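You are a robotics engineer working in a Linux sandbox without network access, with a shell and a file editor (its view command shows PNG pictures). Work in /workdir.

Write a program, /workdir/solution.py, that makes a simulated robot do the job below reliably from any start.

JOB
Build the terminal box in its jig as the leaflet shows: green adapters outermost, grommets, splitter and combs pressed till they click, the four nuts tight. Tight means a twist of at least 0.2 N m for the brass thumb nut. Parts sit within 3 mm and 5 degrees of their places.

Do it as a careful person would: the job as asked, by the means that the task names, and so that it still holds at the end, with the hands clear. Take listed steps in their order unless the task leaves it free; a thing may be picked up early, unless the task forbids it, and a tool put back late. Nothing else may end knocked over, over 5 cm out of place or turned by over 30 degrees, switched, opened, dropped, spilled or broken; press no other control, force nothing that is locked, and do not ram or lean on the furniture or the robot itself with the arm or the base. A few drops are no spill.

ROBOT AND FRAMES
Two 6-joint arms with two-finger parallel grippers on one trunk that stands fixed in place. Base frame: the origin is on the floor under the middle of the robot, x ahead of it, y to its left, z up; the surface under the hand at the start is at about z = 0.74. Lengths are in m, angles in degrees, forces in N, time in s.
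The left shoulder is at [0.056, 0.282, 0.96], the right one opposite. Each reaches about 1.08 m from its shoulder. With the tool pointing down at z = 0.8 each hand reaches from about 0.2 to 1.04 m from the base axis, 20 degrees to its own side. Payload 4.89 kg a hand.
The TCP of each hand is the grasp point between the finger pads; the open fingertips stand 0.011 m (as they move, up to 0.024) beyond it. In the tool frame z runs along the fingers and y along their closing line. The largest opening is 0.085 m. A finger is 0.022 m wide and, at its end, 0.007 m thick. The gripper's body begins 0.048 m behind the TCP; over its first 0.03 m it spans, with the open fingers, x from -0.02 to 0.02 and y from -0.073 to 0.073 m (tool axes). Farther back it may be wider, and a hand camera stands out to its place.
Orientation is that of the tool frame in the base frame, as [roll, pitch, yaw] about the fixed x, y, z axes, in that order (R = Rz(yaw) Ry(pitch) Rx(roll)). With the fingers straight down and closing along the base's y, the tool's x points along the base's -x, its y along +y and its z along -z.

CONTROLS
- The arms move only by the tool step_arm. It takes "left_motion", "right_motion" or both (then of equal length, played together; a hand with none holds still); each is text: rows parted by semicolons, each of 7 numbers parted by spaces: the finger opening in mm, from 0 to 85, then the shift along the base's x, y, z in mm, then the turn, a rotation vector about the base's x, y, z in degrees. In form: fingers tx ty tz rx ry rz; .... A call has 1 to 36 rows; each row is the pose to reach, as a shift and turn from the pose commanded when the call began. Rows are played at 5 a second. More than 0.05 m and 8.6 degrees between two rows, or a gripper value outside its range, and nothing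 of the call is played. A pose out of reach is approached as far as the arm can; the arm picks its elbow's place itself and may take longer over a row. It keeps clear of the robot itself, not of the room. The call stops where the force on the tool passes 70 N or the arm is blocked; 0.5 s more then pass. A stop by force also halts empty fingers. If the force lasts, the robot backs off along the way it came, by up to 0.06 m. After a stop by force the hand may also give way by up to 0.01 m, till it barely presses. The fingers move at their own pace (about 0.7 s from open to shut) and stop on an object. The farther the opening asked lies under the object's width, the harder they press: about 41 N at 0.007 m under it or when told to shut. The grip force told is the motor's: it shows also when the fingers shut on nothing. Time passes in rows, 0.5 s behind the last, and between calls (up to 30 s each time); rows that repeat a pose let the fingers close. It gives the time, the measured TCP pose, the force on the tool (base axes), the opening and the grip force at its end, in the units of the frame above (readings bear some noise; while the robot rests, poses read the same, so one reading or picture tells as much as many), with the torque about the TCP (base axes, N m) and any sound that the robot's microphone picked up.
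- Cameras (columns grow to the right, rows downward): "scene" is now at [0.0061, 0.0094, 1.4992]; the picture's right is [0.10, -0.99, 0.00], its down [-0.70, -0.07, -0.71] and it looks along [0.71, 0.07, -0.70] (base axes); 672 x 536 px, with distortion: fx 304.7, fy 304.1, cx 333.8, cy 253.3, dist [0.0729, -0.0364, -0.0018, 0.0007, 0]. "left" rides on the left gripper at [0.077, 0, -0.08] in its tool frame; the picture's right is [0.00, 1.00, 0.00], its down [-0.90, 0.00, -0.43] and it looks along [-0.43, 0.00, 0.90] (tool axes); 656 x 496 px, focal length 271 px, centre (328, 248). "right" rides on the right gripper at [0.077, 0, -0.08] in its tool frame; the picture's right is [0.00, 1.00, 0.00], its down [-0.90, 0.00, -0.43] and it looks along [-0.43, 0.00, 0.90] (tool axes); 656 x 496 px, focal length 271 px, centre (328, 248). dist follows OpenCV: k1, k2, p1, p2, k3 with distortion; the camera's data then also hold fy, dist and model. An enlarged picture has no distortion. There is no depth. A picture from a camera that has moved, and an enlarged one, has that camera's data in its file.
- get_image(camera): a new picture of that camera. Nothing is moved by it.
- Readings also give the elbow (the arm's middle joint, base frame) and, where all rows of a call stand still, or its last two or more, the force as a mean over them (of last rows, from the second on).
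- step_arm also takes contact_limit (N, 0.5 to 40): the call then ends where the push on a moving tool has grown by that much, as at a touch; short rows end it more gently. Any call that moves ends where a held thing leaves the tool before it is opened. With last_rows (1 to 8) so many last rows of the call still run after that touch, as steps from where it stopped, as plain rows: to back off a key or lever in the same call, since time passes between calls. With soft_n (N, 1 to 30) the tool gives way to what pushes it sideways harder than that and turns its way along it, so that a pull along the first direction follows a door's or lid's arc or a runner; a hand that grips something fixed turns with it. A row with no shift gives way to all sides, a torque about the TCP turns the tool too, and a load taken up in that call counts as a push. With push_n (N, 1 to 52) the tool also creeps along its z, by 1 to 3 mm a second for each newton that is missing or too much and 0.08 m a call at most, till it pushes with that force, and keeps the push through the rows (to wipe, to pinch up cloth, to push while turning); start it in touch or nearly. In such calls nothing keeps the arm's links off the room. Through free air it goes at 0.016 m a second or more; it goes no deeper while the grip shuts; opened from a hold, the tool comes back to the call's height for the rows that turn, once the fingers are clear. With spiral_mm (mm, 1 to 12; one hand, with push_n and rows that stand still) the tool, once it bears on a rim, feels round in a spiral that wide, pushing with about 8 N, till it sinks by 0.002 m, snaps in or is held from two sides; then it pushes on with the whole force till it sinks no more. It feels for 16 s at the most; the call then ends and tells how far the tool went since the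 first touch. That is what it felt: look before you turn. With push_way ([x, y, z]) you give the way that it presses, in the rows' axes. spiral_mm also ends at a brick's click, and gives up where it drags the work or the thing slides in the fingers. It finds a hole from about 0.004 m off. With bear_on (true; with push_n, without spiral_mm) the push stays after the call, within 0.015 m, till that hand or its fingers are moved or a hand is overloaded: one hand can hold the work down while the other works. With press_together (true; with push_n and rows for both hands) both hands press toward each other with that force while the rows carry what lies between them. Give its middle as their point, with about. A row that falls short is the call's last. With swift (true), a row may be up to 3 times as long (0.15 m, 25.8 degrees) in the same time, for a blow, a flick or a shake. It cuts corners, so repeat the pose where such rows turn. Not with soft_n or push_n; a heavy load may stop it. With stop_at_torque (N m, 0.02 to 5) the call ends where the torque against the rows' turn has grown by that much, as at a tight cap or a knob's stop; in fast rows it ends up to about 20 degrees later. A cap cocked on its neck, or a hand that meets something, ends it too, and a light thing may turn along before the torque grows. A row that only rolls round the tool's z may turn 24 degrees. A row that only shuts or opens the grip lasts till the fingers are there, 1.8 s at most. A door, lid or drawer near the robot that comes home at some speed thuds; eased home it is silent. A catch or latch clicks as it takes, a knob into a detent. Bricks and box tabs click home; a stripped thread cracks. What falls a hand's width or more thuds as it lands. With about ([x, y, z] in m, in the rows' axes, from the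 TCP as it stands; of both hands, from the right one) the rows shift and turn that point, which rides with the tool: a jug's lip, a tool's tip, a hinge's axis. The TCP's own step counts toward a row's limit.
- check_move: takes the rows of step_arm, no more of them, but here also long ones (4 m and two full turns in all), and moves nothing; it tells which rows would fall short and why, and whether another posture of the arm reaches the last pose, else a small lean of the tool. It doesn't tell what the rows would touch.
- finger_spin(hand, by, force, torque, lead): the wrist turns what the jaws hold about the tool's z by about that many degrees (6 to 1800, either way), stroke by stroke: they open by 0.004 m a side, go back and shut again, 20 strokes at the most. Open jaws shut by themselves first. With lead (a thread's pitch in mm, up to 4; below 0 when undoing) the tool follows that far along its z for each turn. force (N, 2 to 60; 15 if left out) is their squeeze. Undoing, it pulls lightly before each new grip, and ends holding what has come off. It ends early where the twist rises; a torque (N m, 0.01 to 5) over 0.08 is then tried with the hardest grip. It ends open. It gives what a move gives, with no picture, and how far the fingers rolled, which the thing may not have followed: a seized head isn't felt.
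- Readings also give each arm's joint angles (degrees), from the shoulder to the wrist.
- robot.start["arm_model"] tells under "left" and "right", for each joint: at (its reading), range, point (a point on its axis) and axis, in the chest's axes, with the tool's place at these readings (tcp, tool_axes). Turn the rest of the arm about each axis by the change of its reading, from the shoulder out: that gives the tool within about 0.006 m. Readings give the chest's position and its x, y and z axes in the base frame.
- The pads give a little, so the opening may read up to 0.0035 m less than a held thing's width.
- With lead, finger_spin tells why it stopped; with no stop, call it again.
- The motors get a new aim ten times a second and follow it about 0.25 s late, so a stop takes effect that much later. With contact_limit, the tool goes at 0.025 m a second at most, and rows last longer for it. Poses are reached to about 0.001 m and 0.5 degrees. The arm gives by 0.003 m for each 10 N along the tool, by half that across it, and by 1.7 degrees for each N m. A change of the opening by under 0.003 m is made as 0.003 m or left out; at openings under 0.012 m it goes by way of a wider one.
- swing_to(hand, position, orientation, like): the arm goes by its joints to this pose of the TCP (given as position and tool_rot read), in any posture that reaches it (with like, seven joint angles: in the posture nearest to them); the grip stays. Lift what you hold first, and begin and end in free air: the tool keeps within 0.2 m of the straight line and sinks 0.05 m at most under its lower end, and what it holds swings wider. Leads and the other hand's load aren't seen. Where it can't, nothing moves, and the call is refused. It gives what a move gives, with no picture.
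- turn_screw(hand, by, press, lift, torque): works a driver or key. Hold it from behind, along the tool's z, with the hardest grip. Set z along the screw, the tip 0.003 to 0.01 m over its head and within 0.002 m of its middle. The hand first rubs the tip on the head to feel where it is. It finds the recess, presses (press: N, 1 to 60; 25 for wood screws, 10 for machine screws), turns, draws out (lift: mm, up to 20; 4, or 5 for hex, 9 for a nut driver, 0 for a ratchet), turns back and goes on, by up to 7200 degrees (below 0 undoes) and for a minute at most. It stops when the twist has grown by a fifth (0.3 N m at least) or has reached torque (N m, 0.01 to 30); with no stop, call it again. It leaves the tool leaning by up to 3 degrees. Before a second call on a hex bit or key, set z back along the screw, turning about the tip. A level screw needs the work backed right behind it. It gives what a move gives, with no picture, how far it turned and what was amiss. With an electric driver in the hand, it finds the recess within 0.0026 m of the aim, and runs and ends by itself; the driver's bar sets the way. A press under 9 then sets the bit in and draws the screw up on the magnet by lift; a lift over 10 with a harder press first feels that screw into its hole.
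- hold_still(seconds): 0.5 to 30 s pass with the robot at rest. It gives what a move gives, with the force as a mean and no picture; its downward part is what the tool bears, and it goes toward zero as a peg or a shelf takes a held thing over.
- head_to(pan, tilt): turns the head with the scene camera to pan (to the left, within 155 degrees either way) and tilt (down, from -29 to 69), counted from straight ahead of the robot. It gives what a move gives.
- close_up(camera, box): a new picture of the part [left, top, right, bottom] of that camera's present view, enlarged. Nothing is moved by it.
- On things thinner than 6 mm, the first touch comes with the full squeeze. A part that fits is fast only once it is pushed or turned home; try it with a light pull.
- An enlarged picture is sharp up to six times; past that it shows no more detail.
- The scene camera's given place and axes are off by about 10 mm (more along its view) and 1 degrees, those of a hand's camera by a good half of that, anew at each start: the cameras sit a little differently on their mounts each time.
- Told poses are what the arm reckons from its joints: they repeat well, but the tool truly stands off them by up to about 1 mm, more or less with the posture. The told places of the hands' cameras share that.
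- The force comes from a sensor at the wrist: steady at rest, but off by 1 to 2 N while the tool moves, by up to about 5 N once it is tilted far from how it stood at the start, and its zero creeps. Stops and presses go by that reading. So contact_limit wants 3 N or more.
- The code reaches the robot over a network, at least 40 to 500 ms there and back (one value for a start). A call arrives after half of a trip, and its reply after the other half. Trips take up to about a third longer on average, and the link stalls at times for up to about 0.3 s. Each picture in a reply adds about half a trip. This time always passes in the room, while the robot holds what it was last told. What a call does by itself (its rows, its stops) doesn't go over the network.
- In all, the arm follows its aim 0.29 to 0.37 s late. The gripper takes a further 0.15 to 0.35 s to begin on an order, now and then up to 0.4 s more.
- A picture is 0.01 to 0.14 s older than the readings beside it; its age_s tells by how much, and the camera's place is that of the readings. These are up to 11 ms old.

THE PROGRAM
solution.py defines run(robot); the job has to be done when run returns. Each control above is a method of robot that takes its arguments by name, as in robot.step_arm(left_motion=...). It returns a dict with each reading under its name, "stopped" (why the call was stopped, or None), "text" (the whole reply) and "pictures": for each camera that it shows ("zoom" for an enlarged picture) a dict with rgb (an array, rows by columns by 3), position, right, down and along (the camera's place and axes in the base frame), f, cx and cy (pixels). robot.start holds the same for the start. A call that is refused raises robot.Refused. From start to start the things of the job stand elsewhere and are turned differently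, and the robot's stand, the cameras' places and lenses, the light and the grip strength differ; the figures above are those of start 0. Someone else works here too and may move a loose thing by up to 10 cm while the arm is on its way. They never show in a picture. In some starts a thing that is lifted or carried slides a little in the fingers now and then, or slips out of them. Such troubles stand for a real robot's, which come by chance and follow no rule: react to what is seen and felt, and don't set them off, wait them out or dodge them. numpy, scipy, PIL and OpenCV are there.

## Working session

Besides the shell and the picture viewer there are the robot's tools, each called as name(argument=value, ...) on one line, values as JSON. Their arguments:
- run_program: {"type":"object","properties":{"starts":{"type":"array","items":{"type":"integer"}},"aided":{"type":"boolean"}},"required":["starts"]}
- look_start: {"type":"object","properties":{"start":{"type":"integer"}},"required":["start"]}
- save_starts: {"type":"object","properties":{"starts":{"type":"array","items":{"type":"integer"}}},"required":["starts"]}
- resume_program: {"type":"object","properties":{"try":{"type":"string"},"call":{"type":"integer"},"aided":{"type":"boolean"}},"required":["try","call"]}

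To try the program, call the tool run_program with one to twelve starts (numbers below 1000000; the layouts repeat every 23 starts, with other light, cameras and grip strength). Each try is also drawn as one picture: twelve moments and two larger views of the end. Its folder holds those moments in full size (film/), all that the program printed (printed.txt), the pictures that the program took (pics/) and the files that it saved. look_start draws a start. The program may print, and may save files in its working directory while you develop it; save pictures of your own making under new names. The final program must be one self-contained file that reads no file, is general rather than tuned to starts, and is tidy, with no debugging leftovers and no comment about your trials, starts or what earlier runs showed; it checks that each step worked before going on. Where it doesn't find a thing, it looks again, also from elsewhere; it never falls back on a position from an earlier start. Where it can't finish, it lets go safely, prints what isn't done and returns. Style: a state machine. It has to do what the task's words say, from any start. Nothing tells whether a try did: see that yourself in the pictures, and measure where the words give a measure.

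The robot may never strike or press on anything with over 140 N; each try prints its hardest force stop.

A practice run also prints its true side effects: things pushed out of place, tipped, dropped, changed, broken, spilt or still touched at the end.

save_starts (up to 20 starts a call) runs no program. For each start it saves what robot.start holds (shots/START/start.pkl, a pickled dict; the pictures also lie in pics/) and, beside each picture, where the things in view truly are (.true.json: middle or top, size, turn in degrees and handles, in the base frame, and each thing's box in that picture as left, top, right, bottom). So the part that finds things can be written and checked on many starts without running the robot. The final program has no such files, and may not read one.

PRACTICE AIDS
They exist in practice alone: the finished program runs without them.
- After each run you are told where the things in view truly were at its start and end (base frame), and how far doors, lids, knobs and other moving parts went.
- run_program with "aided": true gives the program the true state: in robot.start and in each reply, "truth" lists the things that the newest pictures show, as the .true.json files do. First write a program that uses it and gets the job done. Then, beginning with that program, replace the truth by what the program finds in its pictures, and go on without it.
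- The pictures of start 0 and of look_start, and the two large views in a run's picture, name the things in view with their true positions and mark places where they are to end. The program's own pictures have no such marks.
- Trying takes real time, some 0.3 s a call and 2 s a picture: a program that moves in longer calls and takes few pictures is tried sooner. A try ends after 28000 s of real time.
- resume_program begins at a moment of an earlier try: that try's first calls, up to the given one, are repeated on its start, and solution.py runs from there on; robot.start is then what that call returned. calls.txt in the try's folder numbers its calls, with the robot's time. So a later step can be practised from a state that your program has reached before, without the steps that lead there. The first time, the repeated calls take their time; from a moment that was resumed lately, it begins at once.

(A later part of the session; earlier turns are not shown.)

View /workdir/v/a.png

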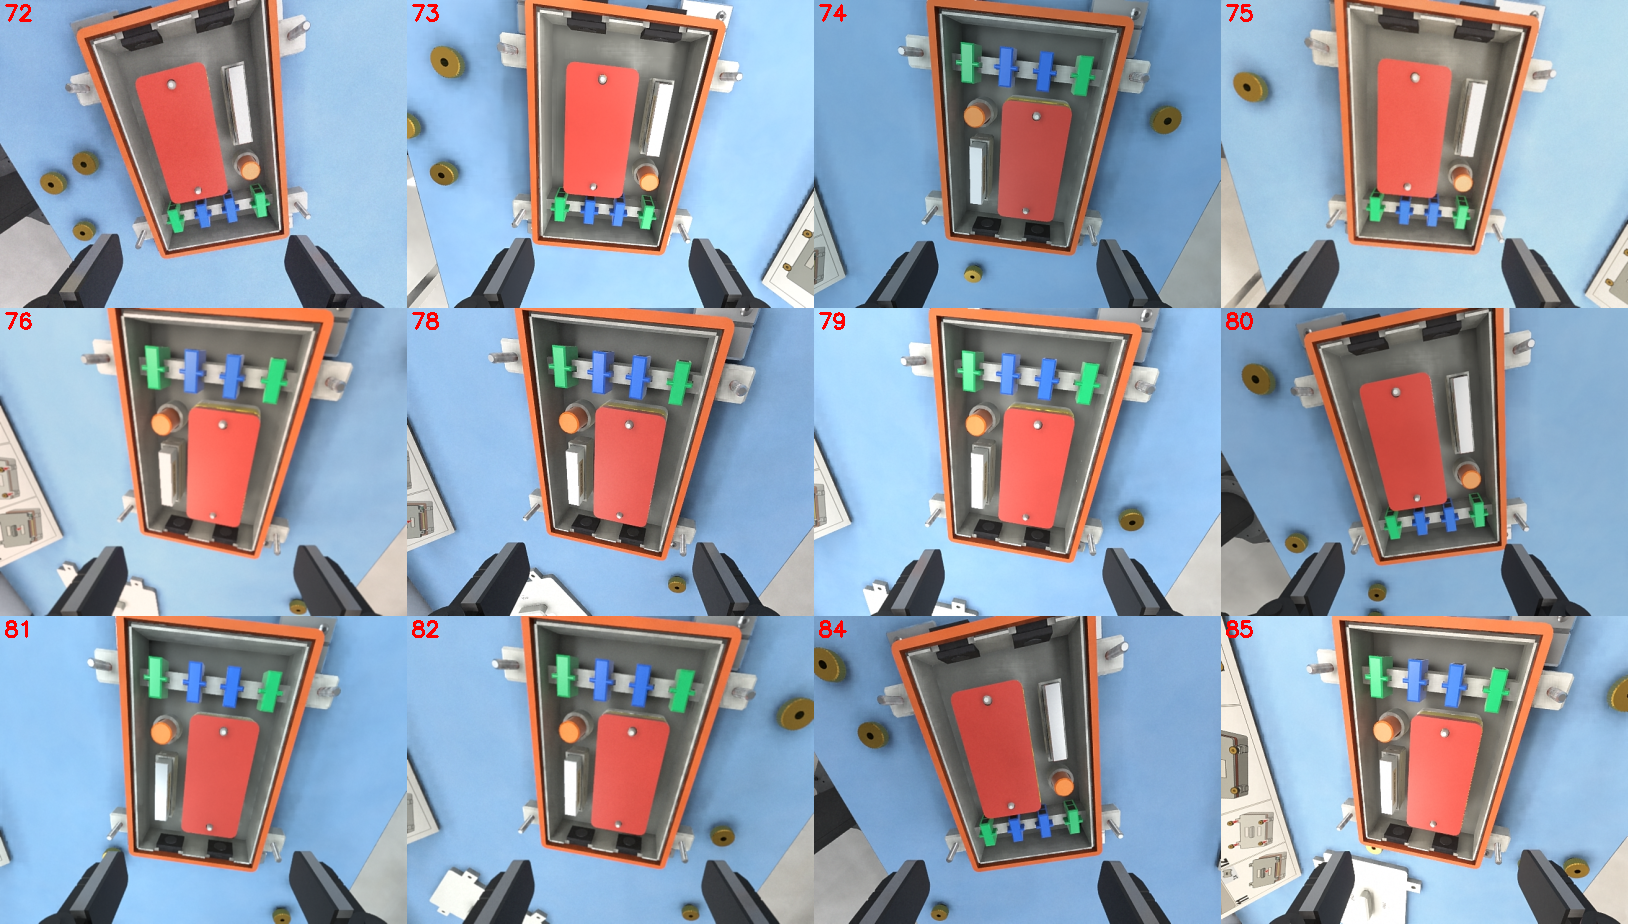

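run_program(starts=[92,93,94,100,106,109,110,111,2300,46001,230008,690014])

```text
start 92: the program ran to its end; ended at 1937 s after 574 calls; force stops 0; side effects: none; picture: runs/018_start92/film.png
truly, at the start (base frame, m): green duplex adapter middle [0.622, -0.053, 0.753], turned -102.0 degrees; blue duplex adapter middle [0.741, -0.071, 0.753], turned -1.0 degrees; blue duplex adapter middle [0.634, 0.019, 0.753], turned 71.0 degrees; green duplex adapter middle [0.766, -0.193, 0.753], turned 116.0 degrees; drying capsule middle [0.72, -0.117, 0.759], turned 113.0 degrees; white splice cassette middle [0.696, 0.504, 0.746], turned -89.0 degrees; yellow splice cassette middle [0.758, 0.355, 0.746], turned -88.0 degrees; cassette lid middle [0.958, 0.044, 0.744], turned -56.0 degrees; rim gasket middle [0.967, -0.24, 0.744], turned -130.0 degrees; housing cover middle [0.91, 0.355, 0.753], turned -93.0 degrees; cable grommet middle [0.959, 0.19, 0.749], turned -77.0 degrees; cable grommet middle [0.865, 0.552, 0.749], turned -167.0 degrees; mini splitter middle [0.631, 0.101, 0.746], turned -160.0 degrees; splice comb middle [0.792, 0.58, 0.744], turned 161.0 degrees; splice comb middle [0.721, 0.603, 0.744], turned -157.0 degrees; brass thumb nut middle [0.666, 0.167, 0.747], turned -22.0 degrees
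truly, at the end (base frame, m): rim gasket middle [0.795, 0.1, 0.786], turned -90.0 degrees; housing cover middle [0.794, 0.101, 0.803], turned 90.0 degrees; brass thumb nut middle [0.875, 0.03, 0.805], turned -75.0 degrees; brass thumb nut middle [0.715, 0.171, 0.805], turned -62.0 degrees; brass thumb nut middle [0.715, 0.031, 0.805], turned -29.0 degrees; brass thumb nut middle [0.875, 0.17, 0.805], turned 74.0 degrees; boot guide middle [0.54, -0.755, 0.754], turned -90.0 degrees

start 93: the program ran to its end; ended at 1801 s after 599 calls; force stops 0; side effects: none; picture: runs/018_start93/film.png
truly, at the start (base frame, m): green duplex adapter middle [0.604, 0.186, 0.753], turned 25.0 degrees; blue duplex adapter middle [0.724, -0.265, 0.753], turned -118.0 degrees; blue duplex adapter middle [0.656, -0.381, 0.753], turned 110.0 degrees; green duplex adapter middle [0.973, -0.306, 0.753], turned -143.0 degrees; drying capsule middle [0.624, -0.061, 0.759], turned -134.0 degrees; white splice cassette middle [0.831, 0.539, 0.746], turned 2.0 degrees; yellow splice cassette middle [0.736, 0.324, 0.746], turned -89.0 degrees; cassette lid middle [0.957, 0.014, 0.744], turned 130.0 degrees; rim gasket middle [0.873, -0.162, 0.744], turned -12.0 degrees; housing cover middle [0.875, 0.347, 0.753], turned -89.0 degrees; cable grommet middle [0.64, -0.007, 0.749], turned 69.0 degrees; cable grommet middle [0.649, 0.393, 0.749], turned -162.0 degrees; mini splitter middle [0.634, 0.057, 0.746], turned 19.0 degrees; splice comb middle [0.622, 0.302, 0.744], turned 104.0 degrees; splice comb middle [0.695, 0.509, 0.744], turned 88.0 degrees; brass thumb nut middle [0.6, 0.457, 0.747], turned 154.0 degrees
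truly, at the end (base frame, m): rim gasket middle [0.795, 0.1, 0.786], turned 90.0 degrees; housing cover middle [0.795, 0.101, 0.803], turned 90.0 degrees; brass thumb nut middle [0.875, 0.17, 0.805], turned 103.0 degrees; brass thumb nut middle [0.875, 0.03, 0.805], turned -32.0 degrees; brass thumb nut middle [0.715, 0.171, 0.805], turned -109.0 degrees; brass thumb nut middle [0.715, 0.031, 0.805], turned -167.0 degrees; boot guide middle [0.54, -0.755, 0.754], turned -90.0 degrees

start 94: the program ran to its end; ended at 1187 s after 466 calls; force stops 0; side effects: none; picture: runs/018_start94/film.png
truly, at the start (base frame, m): green duplex adapter middle [0.68, -0.125, 0.753], turned 84.0 degrees; blue duplex adapter middle [0.65, 0.072, 0.753], turned 59.0 degrees; blue duplex adapter middle [0.771, -0.235, 0.753], turned -142.0 degrees; green duplex adapter middle [0.84, -0.326, 0.753], turned 69.0 degrees; drying capsule middle [0.745, -0.169, 0.759], turned -104.0 degrees; white splice cassette middle [0.693, 0.618, 0.746], turned 158.0 degrees; yellow splice cassette middle [0.759, 0.333, 0.746], turned -89.0 degrees; cassette lid middle [0.964, 0.21, 0.744], turned -96.0 degrees; rim gasket middle [0.925, -0.138, 0.744], turned 90.0 degrees; housing cover middle [0.899, 0.436, 0.753], turned -92.0 degrees; cable grommet middle [0.712, 0.437, 0.749], turned -154.0 degrees; cable grommet middle [0.682, 0.343, 0.749], turned 62.0 degrees; mini splitter middle [0.756, -0.059, 0.746], turned -98.0 degrees; splice comb middle [0.696, 0.502, 0.744], turned -88.0 degrees; splice comb middle [0.827, 0.609, 0.744], turned 172.0 degrees; brass thumb nut middle [0.648, 0.528, 0.747], turned -133.0 degrees
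truly, at the end (base frame, m): green duplex adapter middle [0.751, 0.083, 0.767], turned 90.0 degrees; blue duplex adapter middle [0.78, 0.083, 0.767], turned 90.0 degrees; blue duplex adapter middle [0.81, 0.083, 0.767], turned 90.0 degrees; green duplex adapter middle [0.84, 0.084, 0.767], turned 90.0 degrees; drying capsule middle [0.835, 0.124, 0.763], turned -104.0 degrees; white splice cassette middle [0.693, 0.618, 0.746], turned 158.0 degrees; yellow splice cassette middle [0.759, 0.333, 0.746], turned -89.0 degrees; cassette lid middle [0.964, 0.21, 0.744], turned -96.0 degrees; rim gasket middle [0.925, -0.138, 0.744], turned 90.0 degrees; housing cover middle [0.899, 0.436, 0.753], turned -92.0 degrees; cable grommet middle [0.823, 0.249, 0.77], turned -90.0 degrees; cable grommet middle [0.767, 0.249, 0.77], turned 90.0 degrees; mini splitter middle [0.757, -0.059, 0.75], turned -128.0 degrees; splice comb middle [0.696, 0.502, 0.744], turned -88.0 degrees; splice comb middle [0.827, 0.609, 0.744], turned 172.0 degrees; brass thumb nut middle [0.648, 0.528, 0.747], turned -133.0 degrees
Not done: the splitter isn't built in.
Not done: the white cassette isn't built in.
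Not done: the comb isn't built in.
Not done: the yellow cassette isn't built in.
Not done: the comb isn't built in.
Not done: the lid isn't built in.
Not done: the gasket isn't built in.
Not done: the cover isn't built in.
Not done: the nut isn't built in.
Not done: the nut isn't built in.
Not done: the nut isn't built in.
Not done: the nut isn't built in.
Not done: 4 of the nuts may not be tight.

start 100: the program ran to its end; ended at 2101 s after 641 calls; force stops 0; side effects: none; picture: runs/018_start100/film.png
truly, at the start (base frame, m): green duplex adapter middle [0.722, 0.018, 0.753], turned 99.0 degrees; blue duplex adapter middle [0.891, -0.302, 0.753], turned 41.0 degrees; blue duplex adapter middle [0.808, -0.088, 0.753], turned -23.0 degrees; green duplex adapter middle [0.971, 0.193, 0.753], turned -63.0 degrees; drying capsule middle [0.854, -0.001, 0.759], turned -81.0 degrees; white splice cassette middle [0.783, 0.562, 0.746], turned -78.0 degrees; yellow splice cassette middle [0.741, 0.401, 0.746], turned -84.0 degrees; cassette lid middle [1.0, 0.052, 0.744], turned -71.0 degrees; rim gasket middle [1.036, -0.178, 0.744], turned 104.0 degrees; housing cover middle [0.946, 0.54, 0.753], turned 98.0 degrees; cable grommet middle [0.96, 0.376, 0.749], turned 139.0 degrees; cable grommet middle [0.674, 0.34, 0.749], turned 35.0 degrees; mini splitter middle [0.693, 0.273, 0.746], turned 140.0 degrees; splice comb middle [0.831, 0.718, 0.744], turned -44.0 degrees; splice comb middle [0.674, 0.631, 0.744], turned -157.0 degrees; brass thumb nut middle [0.677, 0.15, 0.747], turned -129.0 degrees
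truly, at the end (base frame, m): rim gasket middle [0.845, 0.2, 0.786], turned 90.0 degrees; housing cover middle [0.845, 0.2, 0.803], turned -90.0 degrees; brass thumb nut middle [0.925, 0.13, 0.805], turned -153.0 degrees; brass thumb nut middle [0.925, 0.27, 0.805], turned 33.0 degrees; brass thumb nut middle [0.765, 0.131, 0.805], turned -141.0 degrees; brass thumb nut middle [0.765, 0.271, 0.805], turned 113.0 degrees; boot guide middle [0.59, -0.655, 0.754], turned -90.0 degrees; polishing plate middle [0.605, -0.815, 0.787], turned -78.0 degrees

start 106: the program ran to its end; ended at 2209 s after 649 calls; force stops 0; side effects: none; picture: runs/018_start106/film.png
truly, at the start (base frame, m): green duplex adapter middle [0.82, 0.03, 0.753], turned 160.0 degrees; blue duplex adapter middle [0.864, -0.046, 0.753], turned 49.0 degrees; blue duplex adapter middle [0.735, -0.028, 0.753], turned 8.0 degrees; green duplex adapter middle [0.928, -0.047, 0.753], turned -177.0 degrees; drying capsule middle [0.633, -0.213, 0.759], turned -38.0 degrees; white splice cassette middle [0.68, 0.694, 0.746], turned 31.0 degrees; yellow splice cassette middle [0.748, 0.416, 0.746], turned -89.0 degrees; cassette lid middle [0.986, 0.199, 0.744], turned 83.0 degrees; rim gasket middle [0.861, -0.191, 0.744], turned -88.0 degrees; housing cover middle [0.912, 0.474, 0.753], turned -93.0 degrees; cable grommet middle [0.673, 0.478, 0.749], turned -104.0 degrees; cable grommet middle [0.67, 0.131, 0.749], turned 151.0 degrees; mini splitter middle [0.908, 0.072, 0.746], turned 37.0 degrees; splice comb middle [0.613, 0.344, 0.744], turned -100.0 degrees; splice comb middle [0.64, 0.563, 0.744], turned -84.0 degrees; brass thumb nut middle [0.651, 0.407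, 0.747], turned -54.0 degrees
truly, at the end (base frame, m): rim gasket middle [0.795, 0.2, 0.786], turned 90.0 degrees; housing cover middle [0.795, 0.2, 0.803], turned 90.0 degrees; brass thumb nut middle [0.875, 0.13, 0.805], turned -77.0 degrees; brass thumb nut middle [0.715, 0.271, 0.805], turned 28.0 degrees; brass thumb nut middle [0.715, 0.131, 0.805], turned 179.0 degrees; brass thumb nut middle [0.875, 0.27, 0.805], turned -150.0 degrees; boot guide middle [0.54, -0.655, 0.754], turned -90.0 degrees; polishing plate middle [0.555, -0.815, 0.787], turned -78.0 degrees

start 109: the program ran to its end; ended at 2035 s after 704 calls; force stops 0; side effects: none; picture: runs/018_start109/film.png
truly, at the start (base frame, m): green duplex adapter middle [0.919, 0.203, 0.753], turned 118.0 degrees; blue duplex adapter middle [0.776, -0.205, 0.753], turned -97.0 degrees; blue duplex adapter middle [0.648, -0.217, 0.753], turned -126.0 degrees; green duplex adapter middle [0.787, -0.07, 0.753], turned -102.0 degrees; drying capsule middle [0.785, -0.391, 0.759], turned -22.0 degrees; white splice cassette middle [0.638, 0.447, 0.746], turned -89.0 degrees; yellow splice cassette middle [0.733, 0.368, 0.746], turned 90.0 degrees; cassette lid middle [0.939, 0.089, 0.744], turned -81.0 degrees; rim gasket middle [0.961, -0.26, 0.744], turned 90.0 degrees; housing cover middle [0.896, 0.385, 0.753], turned -83.0 degrees; cable grommet middle [0.665, 0.095, 0.749], turned -8.0 degrees; cable grommet middle [0.656, 0.161, 0.749], turned 161.0 degrees; mini splitter middle [0.848, -0.105, 0.746], turned 13.0 degrees; splice comb middle [0.719, 0.489, 0.744], turned -3.0 degrees; splice comb middle [0.932, 0.528, 0.744], turned 0.0 degrees; brass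 thumb nut middle [0.636, 0.234, 0.747], turned -156.0 degrees
truly, at the end (base frame, m): rim gasket middle [0.795, 0.1, 0.786], turned 90.0 degrees; housing cover middle [0.795, 0.101, 0.803], turned 90.0 degrees; brass thumb nut middle [0.875, 0.03, 0.805], turned -173.0 degrees; brass thumb nut middle [0.715, 0.031, 0.805], turned -163.0 degrees; brass thumb nut middle [0.715, 0.171, 0.805], turned 87.0 degrees; brass thumb nut middle [0.875, 0.17, 0.805], turned -28.0 degrees; boot guide middle [0.54, -0.755, 0.754], turned -90.0 degrees

start 110: the program ran to its end; ended at 1831 s after 597 calls; force stops 0; side effects: none; picture: runs/018_start110/film.png
truly, at the start (base frame, m): green duplex adapter middle [0.669, -0.16, 0.753], turned -128.0 degrees; blue duplex adapter middle [0.702, -0.071, 0.753], turned 151.0 degrees; blue duplex adapter middle [0.639, -0.051, 0.753], turned 114.0 degrees; green duplex adapter middle [0.853, -0.019, 0.753], turned -98.0 degrees; drying capsule middle [0.72, -0.31, 0.759], turned 178.0 degrees; white splice cassette middle [0.634, 0.668, 0.746], turned -125.0 degrees; yellow splice cassette middle [0.765, 0.395, 0.746], turned -63.0 degrees; cassette lid middle [0.966, 0.271, 0.744], turned -113.0 degrees; rim gasket middle [0.93, -0.172, 0.744], turned 153.0 degrees; housing cover middle [0.951, 0.576, 0.753], turned 83.0 degrees; cable grommet middle [0.618, 0.164, 0.749], turned -174.0 degrees; cable grommet middle [0.886, 0.388, 0.749], turned 82.0 degrees; mini splitter middle [0.656, 0.088, 0.746], turned 41.0 degrees; splice comb middle [0.657, 0.567, 0.744], turned 5.0 degrees; splice comb middle [0.742, 0.666, 0.744], turned -41.0 degrees; brass thumb nut middle [0.65, 0.392,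 0.747], turned 155.0 degrees
truly, at the end (base frame, m): rim gasket middle [0.794, 0.2, 0.786], turned 90.0 degrees; housing cover middle [0.795, 0.2, 0.803], turned -91.0 degrees; brass thumb nut middle [0.875, 0.269, 0.805], turned 132.0 degrees; brass thumb nut middle [0.875, 0.129, 0.805], turned 42.0 degrees; brass thumb nut middle [0.715, 0.13, 0.805], turned -72.0 degrees; brass thumb nut middle [0.715, 0.27, 0.805], turned 133.0 degrees; boot guide middle [0.54, -0.655, 0.754], turned -90.0 degrees; polishing plate middle [0.555, -0.815, 0.787], turned -78.0 degrees

start 111: the program ran to its end; ended at 1906 s after 627 calls; force stops 0; side effects: none; picture: runs/018_start111/film.png
truly, at the start (base frame, m): green duplex adapter middle [0.623, -0.015, 0.753], turned -97.0 degrees; blue duplex adapter middle [0.673, -0.024, 0.753], turned -66.0 degrees; blue duplex adapter middle [0.697, -0.147, 0.753], turned 26.0 degrees; green duplex adapter middle [0.641, -0.094, 0.753], turned 122.0 degrees; drying capsule middle [0.629, -0.216, 0.759], turned 27.0 degrees; white splice cassette middle [0.763, 0.587, 0.746], turned -115.0 degrees; yellow splice cassette middle [0.782, 0.285, 0.746], turned 24.0 degrees; cassette lid middle [0.965, 0.234, 0.744], turned -5.0 degrees; rim gasket middle [0.943, -0.166, 0.744], turned 89.0 degrees; housing cover middle [1.02, 0.473, 0.753], turned -40.0 degrees; cable grommet middle [0.832, 0.369, 0.749], turned 124.0 degrees; cable grommet middle [0.746, 0.373, 0.749], turned 71.0 degrees; mini splitter middle [0.771, -0.128, 0.746], turned 64.0 degrees; splice comb middle [0.661, 0.51, 0.744], turned 81.0 degrees; splice comb middle [0.827, 0.449, 0.744], turned -165.0 degrees; brass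 thumb nut middle [0.952, 0.08, 0.747], turned 143.0 degrees
truly, at the end (base frame, m): rim gasket middle [0.795, 0.101, 0.786], turned 90.0 degrees; housing cover middle [0.795, 0.1, 0.803], turned -90.0 degrees; brass thumb nut middle [0.715, 0.031, 0.805], turned 55.0 degrees; brass thumb nut middle [0.875, 0.03, 0.805], turned -6.0 degrees; brass thumb nut middle [0.875, 0.17, 0.805], turned -95.0 degrees; brass thumb nut middle [0.715, 0.171, 0.805], turned -128.0 degrees; boot guide middle [0.54, -0.755, 0.754], turned -90.0 degrees

start 2300: the program ran to its end; ended at 1758 s after 570 calls; force stops 0; side effects: none; picture: runs/018_start2300/film.png
truly, at the start (base frame, m): green duplex adapter middle [0.622, -0.053, 0.753], turned -102.0 degrees; blue duplex adapter middle [0.741, -0.071, 0.753], turned -1.0 degrees; blue duplex adapter middle [0.634, 0.019, 0.753], turned 71.0 degrees; green duplex adapter middle [0.766, -0.193, 0.753], turned 116.0 degrees; drying capsule middle [0.72, -0.117, 0.759], turned 113.0 degrees; white splice cassette middle [0.696, 0.504, 0.746], turned -89.0 degrees; yellow splice cassette middle [0.758, 0.355, 0.746], turned -88.0 degrees; cassette lid middle [0.958, 0.044, 0.744], turned -56.0 degrees; rim gasket middle [0.967, -0.24, 0.744], turned -130.0 degrees; housing cover middle [0.91, 0.355, 0.753], turned -93.0 degrees; cable grommet middle [0.959, 0.19, 0.749], turned -77.0 degrees; cable grommet middle [0.865, 0.552, 0.749], turned -167.0 degrees; mini splitter middle [0.631, 0.101, 0.746], turned -160.0 degrees; splice comb middle [0.792, 0.58, 0.744], turned 161.0 degrees; splice comb middle [0.721, 0.603, 0.744], turned -157.0 degrees; brass thumb nut middle [0.666, 0.167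, 0.747], turned -22.0 degrees
truly, at the end (base frame, m): rim gasket middle [0.795, 0.1, 0.786], turned -90.0 degrees; housing cover middle [0.794, 0.101, 0.803], turned 90.0 degrees; brass thumb nut middle [0.875, 0.03, 0.805], turned -69.0 degrees; brass thumb nut middle [0.715, 0.171, 0.805], turned -62.0 degrees; brass thumb nut middle [0.715, 0.031, 0.805], turned -13.0 degrees; brass thumb nut middle [0.875, 0.17, 0.805], turned 80.0 degrees; boot guide middle [0.54, -0.755, 0.754], turned -90.0 degrees

start 46001: the program ran to its end; ended at 1910 s after 581 calls; force stops 0; side effects: none; picture: runs/018_start46001/film.png
truly, at the start (base frame, m): green duplex adapter middle [0.604, 0.186, 0.753], turned 25.0 degrees; blue duplex adapter middle [0.724, -0.265, 0.753], turned -118.0 degrees; blue duplex adapter middle [0.656, -0.381, 0.753], turned 110.0 degrees; green duplex adapter middle [0.973, -0.306, 0.753], turned -143.0 degrees; drying capsule middle [0.624, -0.061, 0.759], turned -134.0 degrees; white splice cassette middle [0.831, 0.539, 0.746], turned 2.0 degrees; yellow splice cassette middle [0.736, 0.324, 0.746], turned -89.0 degrees; cassette lid middle [0.957, 0.014, 0.744], turned 130.0 degrees; rim gasket middle [0.873, -0.162, 0.744], turned -12.0 degrees; housing cover middle [0.875, 0.347, 0.753], turned -89.0 degrees; cable grommet middle [0.64, -0.007, 0.749], turned 69.0 degrees; cable grommet middle [0.649, 0.393, 0.749], turned -162.0 degrees; mini splitter middle [0.634, 0.057, 0.746], turned 19.0 degrees; splice comb middle [0.622, 0.302, 0.744], turned 104.0 degrees; splice comb middle [0.695, 0.509, 0.744], turned 88.0 degrees; brass thumb nut middle [0.6, 0.457, 0.747], turned 154.0 degrees
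truly, at the end (base frame, m): rim gasket middle [0.795, 0.1, 0.786], turned 90.0 degrees; housing cover middle [0.795, 0.101, 0.803], turned 90.0 degrees; brass thumb nut middle [0.875, 0.17, 0.805], turned 101.0 degrees; brass thumb nut middle [0.875, 0.03, 0.805], turned -35.0 degrees; brass thumb nut middle [0.715, 0.171, 0.805], turned -104.0 degrees; brass thumb nut middle [0.715, 0.031, 0.805], turned -165.0 degrees; boot guide middle [0.54, -0.755, 0.754], turned -90.0 degrees

start 230008: the program ran to its end; ended at 2083 s after 661 calls; force stops 0; side effects: none; picture: runs/018_start230008/film.png
truly, at the start (base frame, m): green duplex adapter middle [0.722, 0.018, 0.753], turned 99.0 degrees; blue duplex adapter middle [0.891, -0.302, 0.753], turned 41.0 degrees; blue duplex adapter middle [0.808, -0.088, 0.753], turned -23.0 degrees; green duplex adapter middle [0.971, 0.193, 0.753], turned -63.0 degrees; drying capsule middle [0.854, -0.001, 0.759], turned -81.0 degrees; white splice cassette middle [0.783, 0.562, 0.746], turned -78.0 degrees; yellow splice cassette middle [0.741, 0.401, 0.746], turned -84.0 degrees; cassette lid middle [1.0, 0.052, 0.744], turned -71.0 degrees; rim gasket middle [1.036, -0.178, 0.744], turned 104.0 degrees; housing cover middle [0.946, 0.54, 0.753], turned 98.0 degrees; cable grommet middle [0.96, 0.376, 0.749], turned 139.0 degrees; cable grommet middle [0.674, 0.34, 0.749], turned 35.0 degrees; mini splitter middle [0.693, 0.273, 0.746], turned 140.0 degrees; splice comb middle [0.831, 0.718, 0.744], turned -44.0 degrees; splice comb middle [0.674, 0.631, 0.744], turned -157.0 degrees; brass thumb nut middle [0.677, 0.15, 0.747], turned -129.0 degrees
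truly, at the end (base frame, m): rim gasket middle [0.845, 0.2, 0.786], turned 90.0 degrees; housing cover middle [0.845, 0.201, 0.803], turned -91.0 degrees; brass thumb nut middle [0.925, 0.13, 0.805], turned -152.0 degrees; brass thumb nut middle [0.925, 0.27, 0.805], turned 39.0 degrees; brass thumb nut middle [0.765, 0.131, 0.805], turned -138.0 degrees; brass thumb nut middle [0.765, 0.271, 0.805], turned 110.0 degrees; boot guide middle [0.59, -0.655, 0.754], turned -90.0 degrees; polishing plate middle [0.605, -0.815, 0.787], turned -78.0 degrees

start 690014: the program ran to its end; ended at 1908 s after 628 calls; force stops 0; side effects: none; picture: runs/018_start690014/film.png
truly, at the start (base frame, m): green duplex adapter middle [0.82, 0.03, 0.753], turned 160.0 degrees; blue duplex adapter middle [0.864, -0.046, 0.753], turned 49.0 degrees; blue duplex adapter middle [0.735, -0.028, 0.753], turned 8.0 degrees; green duplex adapter middle [0.928, -0.047, 0.753], turned -177.0 degrees; drying capsule middle [0.633, -0.213, 0.759], turned -38.0 degrees; white splice cassette middle [0.68, 0.694, 0.746], turned 31.0 degrees; yellow splice cassette middle [0.748, 0.416, 0.746], turned -89.0 degrees; cassette lid middle [0.986, 0.199, 0.744], turned 83.0 degrees; rim gasket middle [0.861, -0.191, 0.744], turned -88.0 degrees; housing cover middle [0.912, 0.474, 0.753], turned -93.0 degrees; cable grommet middle [0.673, 0.478, 0.749], turned -104.0 degrees; cable grommet middle [0.67, 0.131, 0.749], turned 151.0 degrees; mini splitter middle [0.908, 0.072, 0.746], turned 37.0 degrees; splice comb middle [0.613, 0.344, 0.744], turned -100.0 degrees; splice comb middle [0.64, 0.563, 0.744], turned -84.0 degrees; brass thumb nut middle [0.651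, 0.407, 0.747], turned -54.0 degrees
truly, at the end (base frame, m): rim gasket middle [0.795, 0.2, 0.786], turned 89.0 degrees; housing cover middle [0.795, 0.201, 0.803], turned 90.0 degrees; brass thumb nut middle [0.875, 0.13, 0.805], turned -76.0 degrees; brass thumb nut middle [0.715, 0.271, 0.805], turned 22.0 degrees; brass thumb nut middle [0.715, 0.131, 0.805], turned -166.0 degrees; brass thumb nut middle [0.875, 0.27, 0.805], turned -156.0 degrees; boot guide middle [0.54, -0.655, 0.754], turned -90.0 degrees; polishing plate middle [0.555, -0.815, 0.787], turned -78.0 degrees
```

```bash
cd /workdir && python3 dev/sum.py -t 018 | cut -c1-330
```

```text
== 018_start100
   T 761! T 720! T 745! T 736! T 0! T 18! T 0! T 8! LEA[639]
   +19 plain
== 018_start106
[86] grommet l  A115(76) p03 !![24]isn't where!! RET[25] A103(76) p65 STA A73(64) p70 STA A110(89) p88 h65 sh0.5 sh0.7 P<snap> = 76 z0.2
[144] grommet l  A-107(27)* LOC[91] new0 F[99]{0.34 propped [ 51 -61 9] tilt 13 gap -4.3} new0 SEA[101] A114(79) p64 STA A108(89) p89 h66 sh1.0 sh1.2 P P<snap> = 8 z0.4
[343] splitter l  A272(71)* p77 STA A115(68) p77 STA A85(71) p75 h68 sh1.4 sh0.3 P<snap> = 69 z-2.7 tilt4
   T 763! T 701! T 753! T 712! T 16! T 0! T 0! T 0! LEA[646]
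   +16 plain
== 018_start109
[288] splitter l  SEA[225] A138(70) p0 !![236]isn't where!! LOC[237] new1 F[245]{0.63 flat [191 -21 6] tilt 90 gap 30.0} A73(60) p76 STA A122(80) p80 h68 sh1.3 sh1.2 P P<snap> = 66 z-2.5 tilt4
[345] white cas l  A571(87) p88 !![300]has slipped!! RET[302] A574(88) p88 !![315]has slipped!! RET[317] A575(88) p90 h84(1.3 1.2 -4) sh2.2 h82 P sh-0.1 = 92 z0.1
[416] comb l  A151(86) p44 !![357]has slipped!! RET[359] LOC[364] new1 F[372]{0.87 propped [-243 -56 13] tilt 10 gap 0.0} A342(87)* p89 STA A198(91) p89 h80 sh-0.3 sh2.5 P P<snap> = 92 z0.3
[571] cover l  A1021(85) p83 !![546]has slipped!! RET[548] A1034(85) p79 h78 sh0.2 = 83 z0.2
   T 747! T 726! T 726! T 721! T 0! T 8! T 0! T 0! LEA[702]
   +15 plain
== 018_start110
   T 761! T 720! T 721! T 736! T 0! T 0! T 0! T 0! LEA[595]
   +19 plain
== 018_start111
[146] blue adap l  A134(76) p82 h79 sh15.0 h81 SPIRAL sh0.3 = 85 z-0.2
[271] splitter l  A173(66)* p69 STA A112(66) p78 STA A220(77)* p80 h72 sh0.8 sh1.1 P P<snap> = 69 z-2.5 tilt4
[425] gasket r  A808(67) p68 !![401]has slipped!! RET[403] A880(70) p71 h70 sh-0.4 = 8 z0.5
   T 747! T 727! T 794! T 722! T 26! T 20! T 21! T 19! LEA[625]
   +16 plain
== 018_start2300
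   T 746! T 726! T 726! T 721! T 14! T 0! T 0! T 28! LEA[568]
   +19 plain
== 018_start230008
[88] grommet l  A69(70) p0 !![26]isn't where!! RET[27] A73(64) p57 STA A134(64)* p60 STA A78(81) p87 h66 sh0.3 sh1.1 P P<snap> = 73 z-0.9
[494] gasket l  SEA[454] A1248(82) p73 STA A789(67) p52 h66 sh-0.3 = 8 z1.0
   T 760! T 718! T 744! T 738! T 26! T 7! T 0! T 0! LEA[659]
   +17 plain
== 018_start46001
   T 745! T 725! T 725! T 745! T 0! T 7! T 0! T 0! LEA[578]
   +19 plain
== 018_start690014
[199] blue adap l  A119(72) p84 STA A150(78) p83 h81 sh15.1 h83 SPIRAL sh0.4 = 86 z-0.1
   T 763! T 722! T 723! T 713! T 20! T 0! T 0! T 20! LEA[626]
   +18 plain
== 018_start92
[64] grommet l  A173(67)* p74 STA A88(83) p84 h72 sh1.1 sh1.1 P<snap> = 75 z0.3
   T 746! T 725! T 751! T 720! T 7! T 0! T 0! T 0! LEA[572]
   +18 plain
== 018_start93
[282] splitter l  A148(74) p69 STA A124(70) p81 STA A85(72) p83 h67 sh4.6 h67 SPIRAL<snap> sh0.0 sh-0.1 P = 71 z-2.2 tilt3
   T 748! T 702! T 728! T 722! T 0! T 0! T 0! T 0! LEA[597]
   +18 plain
== 018_start94
[202] blue adap l  A135(73) p83 !![153]has slipped!! RET[155] LOC[159] new1 F[168]{0.74 flat [249 51 13] tilt 0 gap 1.9} A201(89) p86 STA A166(83) p84 h80 sh-0.0 = 88 z0.4
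 splitter r  A180(76) p79 STA A153(60) A47(64) A136(60) A49(64) A148(60) A47(63) A149(60) A45(63) A145(60) A41(64) A142(60) A48(65) A167(61) A44(63) A138(59) A38(63) A141(60) A46(63) A132(59) A42(63) A146(60) A41(63) A141(60) A39(62) A145(60) A39(63) A148(60) A46(63) A136(59) A43(63) A143(60) A39(64) A153(60) A49(64) A148(60) A1
   +6 plain
   13 Not done: the splitter isn't built in.
```

```bash
cd /workdir && n=$(grep -n "splitter" runs/018_start94/trace.txt | head -1 | cut -d: -f1); tail -n +$((n-2)) runs/018_start94/trace.txt | head -60 | cut -c1-200
```

```text
[258]      fit_seated [ 0.1  0.3  0.5 -0.2 -0.1  0.1] ev 102 sup 0.93 116
[259]     plan right stage [756.03 -59.71] -> [756.03 -59.71] tilt 45 roll 24->35 w 60.0 op 72.0 cpu 0.2
[259] AIM splitter left t=562
[263]     sup 180(76) 179(76) 50(53) 46(69)
[263]     plan right stage [756.03 -59.12] -> [756.03 -59.12] tilt 44 roll 24->35 w 60.0 op 72.0 cpu 1.7
[263] PICK splitter right t=572
[265]      fit_loose [ 0.   0.  -0.1  0.   0.  -0. ] ev 259 sup [0.76 0.79] 685
[271] STAGE splitter right t=588
[273]     step_arm ['contact_limit'] z 21.1 F [-0.9, -0.7, 0.0] op 59.9 stopped in row 11 (right hand): touch
[275]     plan left final [756.03 -59.12] -> [832.53 180.4 ] tilt 0 roll -167->-7 w 60.0 op 72.0 cpu 0.0
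[275] AIM splitter right t=601
[279]     sup 153(60) 118(79) 93(54) 83(75)
[279]     plan right stage [756.29 -59.17] -> [748.09 -52.69] tilt 45 roll -144->-119 w 60.0 op 72.0 cpu 2.0
[279] AIM splitter left t=611
[283]     sup 47(64) -51(42) -56(38) -61(38)
[283]     plan left final [756.63 -59.32] -> [832.53 180.4 ] tilt 0 roll -167->-7 w 60.0 op 72.0 cpu 1.7
[283] AIM splitter right t=624
[287]     sup 136(60) 105(78) 98(77) 88(74)
[287]     plan right stage [756.15 -59.41] -> [747.94 -52.93] tilt 45 roll -143->-119 w 60.0 op 72.0 cpu 2.1
[287] AIM splitter left t=637
[291]     sup 49(64) -43(43) -44(41) -48(42)
[291]     plan left final [756.37 -59.21] -> [832.53 180.4 ] tilt 0 roll -167->-7 w 60.0 op 72.0 cpu 1.6
[291] AIM splitter right t=650
[295]     sup 148(60) 113(78) 112(78) 90(75)
[295]     plan right stage [756.29 -59.65] -> [748.07 -53.19] tilt 45 roll -144->-119 w 60.0 op 72.0 cpu 2.0
[295] AIM splitter left t=663
[299]     sup 47(63) -46(40) -47(42) -52(41)
[299]     plan left final [756.38 -59.08] -> [832.53 180.4 ] tilt 0 roll -167->-7 w 60.0 op 72.0 cpu 1.4
[299] AIM splitter right t=676
[303]     sup 149(60) 112(78) 88(74) 87(53)
[303]     plan right stage [756.29 -59.34] -> [748.08 -52.87] tilt 45 roll -143->-119 w 60.0 op 72.0 cpu 1.8
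[303] AIM splitter left t=688
[307]     sup 45(63) -48(41) -52(39) -53(41)
[307]     plan left final [756.53 -59.38] -> [832.53 180.4 ] tilt 0 roll -167->-7 w 60.0 op 72.0 cpu 1.6
[307] AIM splitter right t=701
[311]     sup 145(60) 116(79) 108(78) 97(75)
[311]     plan right stage [756.1  -59.82] -> [747.89 -53.35] tilt 45 roll -144->-119 w 60.0 op 72.0 cpu 2.1
[311] AIM splitter left t=714
[315]     sup 41(64) -45(41) -47(42) -50(42)
[315]     plan left final [756.43 -59.05] -> [832.53 180.4 ] tilt 0 roll -167->-7 w 60.0 op 72.0 cpu 1.7
[315] AIM splitter right t=727
[319]     sup 142(60) 114(78) 107(78) 91(75)
[319]     plan right stage [756.25 -59.66] -> [748.05 -53.19] tilt 45 roll -144->-119 w 60.0 op 72.0 cpu 2.2
[319] AIM splitter left t=739
[324]     sup 48(65) -43(41) -44(42) -45(42)
[324]     plan left final [756.32 -58.9 ] -> [832.53 180.4 ] tilt 0 roll -167->-7 w 60.0 op 72.0 cpu 1.7
[324] AIM splitter right t=754
[328]     sup 167(61) 132(81) 127(80) 101(55)
[328]     plan right stage [756.35 -59.44] -> [748.15 -52.96] tilt 45 roll -144->-119 w 60.0 op 72.0 cpu 2.0
[328] AIM splitter left t=766
[332]     sup 44(63) -44(42) -50(42) -53(39)
[332]     plan left final [756.73 -59.41] -> [832.53 180.4 ] tilt 0 roll -167->-7 w 60.0 op 72.0 cpu 1.5
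[332] AIM splitter right t=779
[337]     sup 138(59) 104(77) 98(76) 74(73)
[337]     plan right stage [756.04 -59.6 ] -> [747.83 -53.13] tilt 45 roll -144->-119 w 60.0 op 72.0 cpu 1.9
[337] AIM splitter left t=793
[342]     sup 38(63) -53(39) -55(45) -60(38)
[342]     plan left final [756.46 -59.37] -> [832.53 180.4 ] tilt 0 roll -166->-7 w 60.0 op 72.0 cpu 1.5
[342] AIM splitter right t=808
[346]     sup 141(60) 105(78) 100(77) 89(74)
```

```bash
cd /workdir && python3 dev/showm.py 018 s0.6 c4 raw 94:278,279,282,283 fit 94:278,279,282,283
```

```text
(no output)
```

View /workdir/v/a.png

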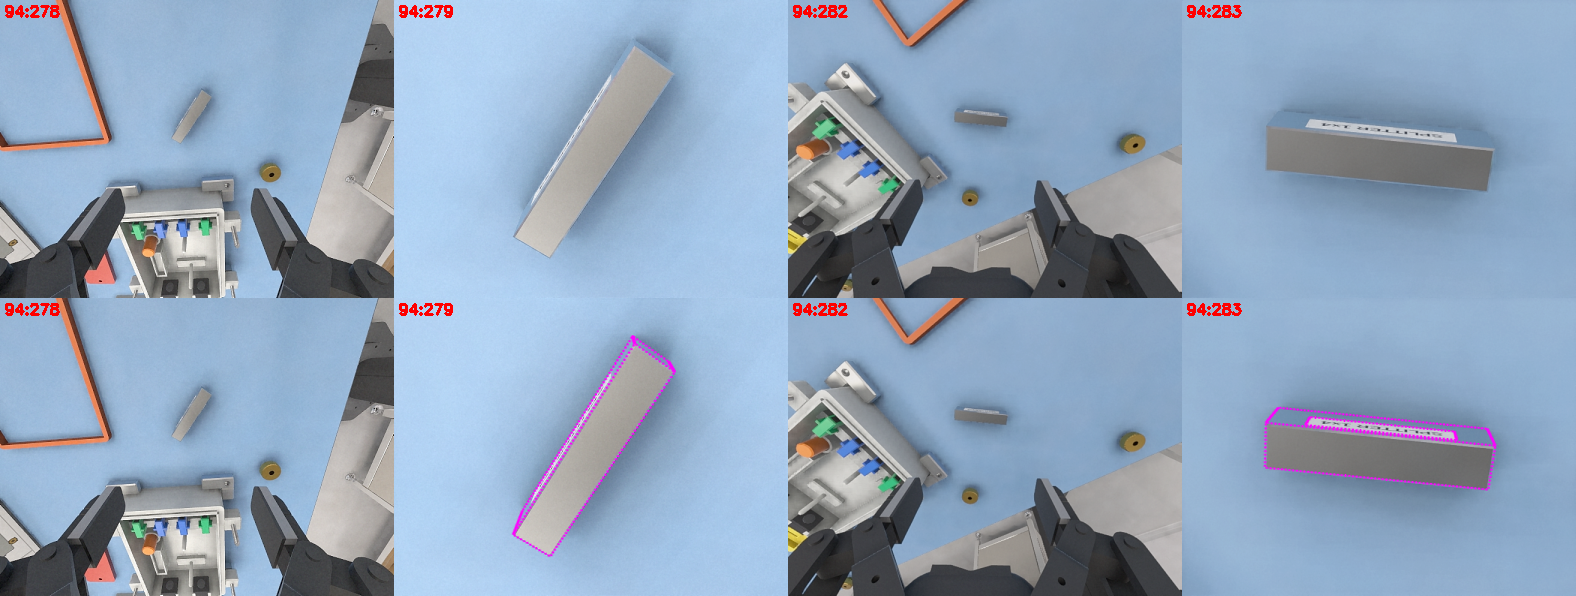

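```bash
cd /workdir && python3 dev/showm.py 018 s2.4 c1 raw 94:283 && python3 - <<'EOF'
import cv2
a=cv2.imread('/workdir/v/a.png'); cv2.imwrite('/workdir/v/b.png',a[380:820,280:1300])
EOF
python3 dev/showm.py 018 s2.4 c1 raw 94:279 && python3 - <<'EOF'
import cv2,numpy as np
a=cv2.imread('/workdir/v/a.png'); b=cv2.imread('/workdir/v/b.png'); c=np.hstack([a[120:560,700:1210],a[640:1080,400:910]]); cv2.imwrite('/workdir/v/a.png',np.vstack([b,c]))
EOF
cat dev/common.py | head -40; cat dev/supstats.py | head -30
```

```text
import pickle,glob,sys
for f in sorted(glob.glob('/workdir/src/*.py')): exec(compile(open(f).read(),f,'exec'))
np.set_printoptions(suppress=True,linewidth=200,precision=3)
N=np.eye(4); N[:3,:3]=np.array([[0,-0.90255,-0.43058],[1,0,0],[0,-0.43058,0.90255]]); N[:3,3]=[0.077,0,-0.08]
def camT(p):
    R=np.c_[p['right'],p['down'],p['along']]; u,s,vt=np.linalg.svd(R); T=np.eye(4); T[:3,:3]=u@vt; T[:3,3]=p['position']; return T
def load(path):
    L=pickle.load(open(path,'rb')); out=[]
    for l in L:
        p=Picture(l['pic'],l['tool'],l['opening']); p.cam=camT(l['pic']); p.tag=l['tag']; p.hand=l['hand']; out.append(p)
    return out
def draw(sights,x,scale=2):
    im=cv2.resize(sights[0].picture.rgb[:,:,::-1],None,fx=scale,fy=scale,interpolation=cv2.INTER_CUBIC)
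    for s in sights:
        s.choose(x)
        for u,v in (s.project(x)+0.5)*scale-0.5: cv2.circle(im,(int(u*16),int(v*16)),14,(255,0,255),-1,cv2.LINE_AA,4)
    return im
def mont(ims,cols,out='/workdir/v/a.png'):
    h=max(i.shape[0] for i in ims); w=max(i.shape[1] for i in ims); rows=(len(ims)+cols-1)//cols
    M=np.zeros((rows*h,cols*w,3),np.uint8)
    for k,i in enumerate(ims): M[k//cols*h:k//cols*h+i.shape[0],k%cols*w:k%cols*w+i.shape[1]]=i
    cv2.imwrite(out,M)
def ortho(p,Tco,z,x0,x1,y0,y1,res):
    """x to the right, y up; mm in the object's frame"""
    K=np.array([[p.focal,0,p.centre[0]],[0,p.focal,p.centre[1]],[0,0,1]])
    A=np.array([[res,0,x0],[0,-res,y1],[0,0,z],[0,0,1000]])/1000
    return cv2.warpPerspective(p.rgb[:,:,::-1],K@(Tco@A)[:3],(int((x1-x0)/res),int((y1-y0)/res)),flags=cv2.INTER_CUBIC|cv2.WARP_INVERSE_MAP,borderMode=cv2.BORDER_CONSTANT)
def grid(im,x0,x1,y0,y1,res,step=10):
    im=im.copy(); o=im.copy()
    for x in np.arange(np.ceil(x0/step)*step,x1,step):
        u=int(round((x-x0)/res)); cv2.line(o,(u,0),(u,im.shape[0]),(0,0,255),1); cv2.putText(im,'%d'%x,(u+2,12),0,0.4,(0,0,200),1)
    for y in np.arange(np.ceil(y0/step)*step,y1,step):
        v=int(round((y1-y)/res)); cv2.line(o,(0,v),(im.shape[1],v),(0,0,255),1); cv2.putText(im,'%d'%y,(2,v-2),0,0.4,(0,0,200),1)
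    return cv2.addWeighted(im,0.75,o,0.25,0)
def toolpose(s,h):
    T=np.eye(4); T[:3,:3]=Rotation.from_euler('xyz',s[h+'_tool_rot'],degrees=True).as_matrix(); T[:3,3]=s[h+'_position']; return T
def loadrun(d):
    """pictures of a run with the hooks' log"""
    D=pickle.load(open(d+'/log.pkl','rb'))
    files=[f for f in sorted(glob.glob(d+'/pics/*.png'),key=lambda f:int(f.split('/')[-1].split('_')[0])) if not f.split('/')[-1].startswith('000_')]
import sys,glob,re,collections
A=collections.defaultdict(list); P=collections.defaultdict(list)
for r in sys.argv[1:]:
  for d in sorted(glob.glob(f'/workdir/runs/{r}_start*')):
    kind='';a=None;p=None
    for l in open(d+'/trace.txt'):
        w=l.split()[1:]
        if not w: continue
        if w[0]=='AIM': kind=w[1] if w[2] in('left','right') else w[1][0]+w[2][:3]; a=p=None
        if w[0]=='sup': a=int(re.search(r'\((\d+)\)',w[1]).group(1))
        if w[0]=='fit_loose': p=int(100*float(l[l.rindex('[')+1:l.rindex(']')].split()[-1]))
        if w[0] in('INSERT','STAGE') and a and p: A[kind].append(a); P[kind].append(p); a=p=None
for k in A: print(k,len(A[k]),'aim',sorted(A[k])[:7],sorted(A[k])[len(A[k])//2],'pick',sorted(P[k])[:7],sorted(P[k])[len(P[k])//2])
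```

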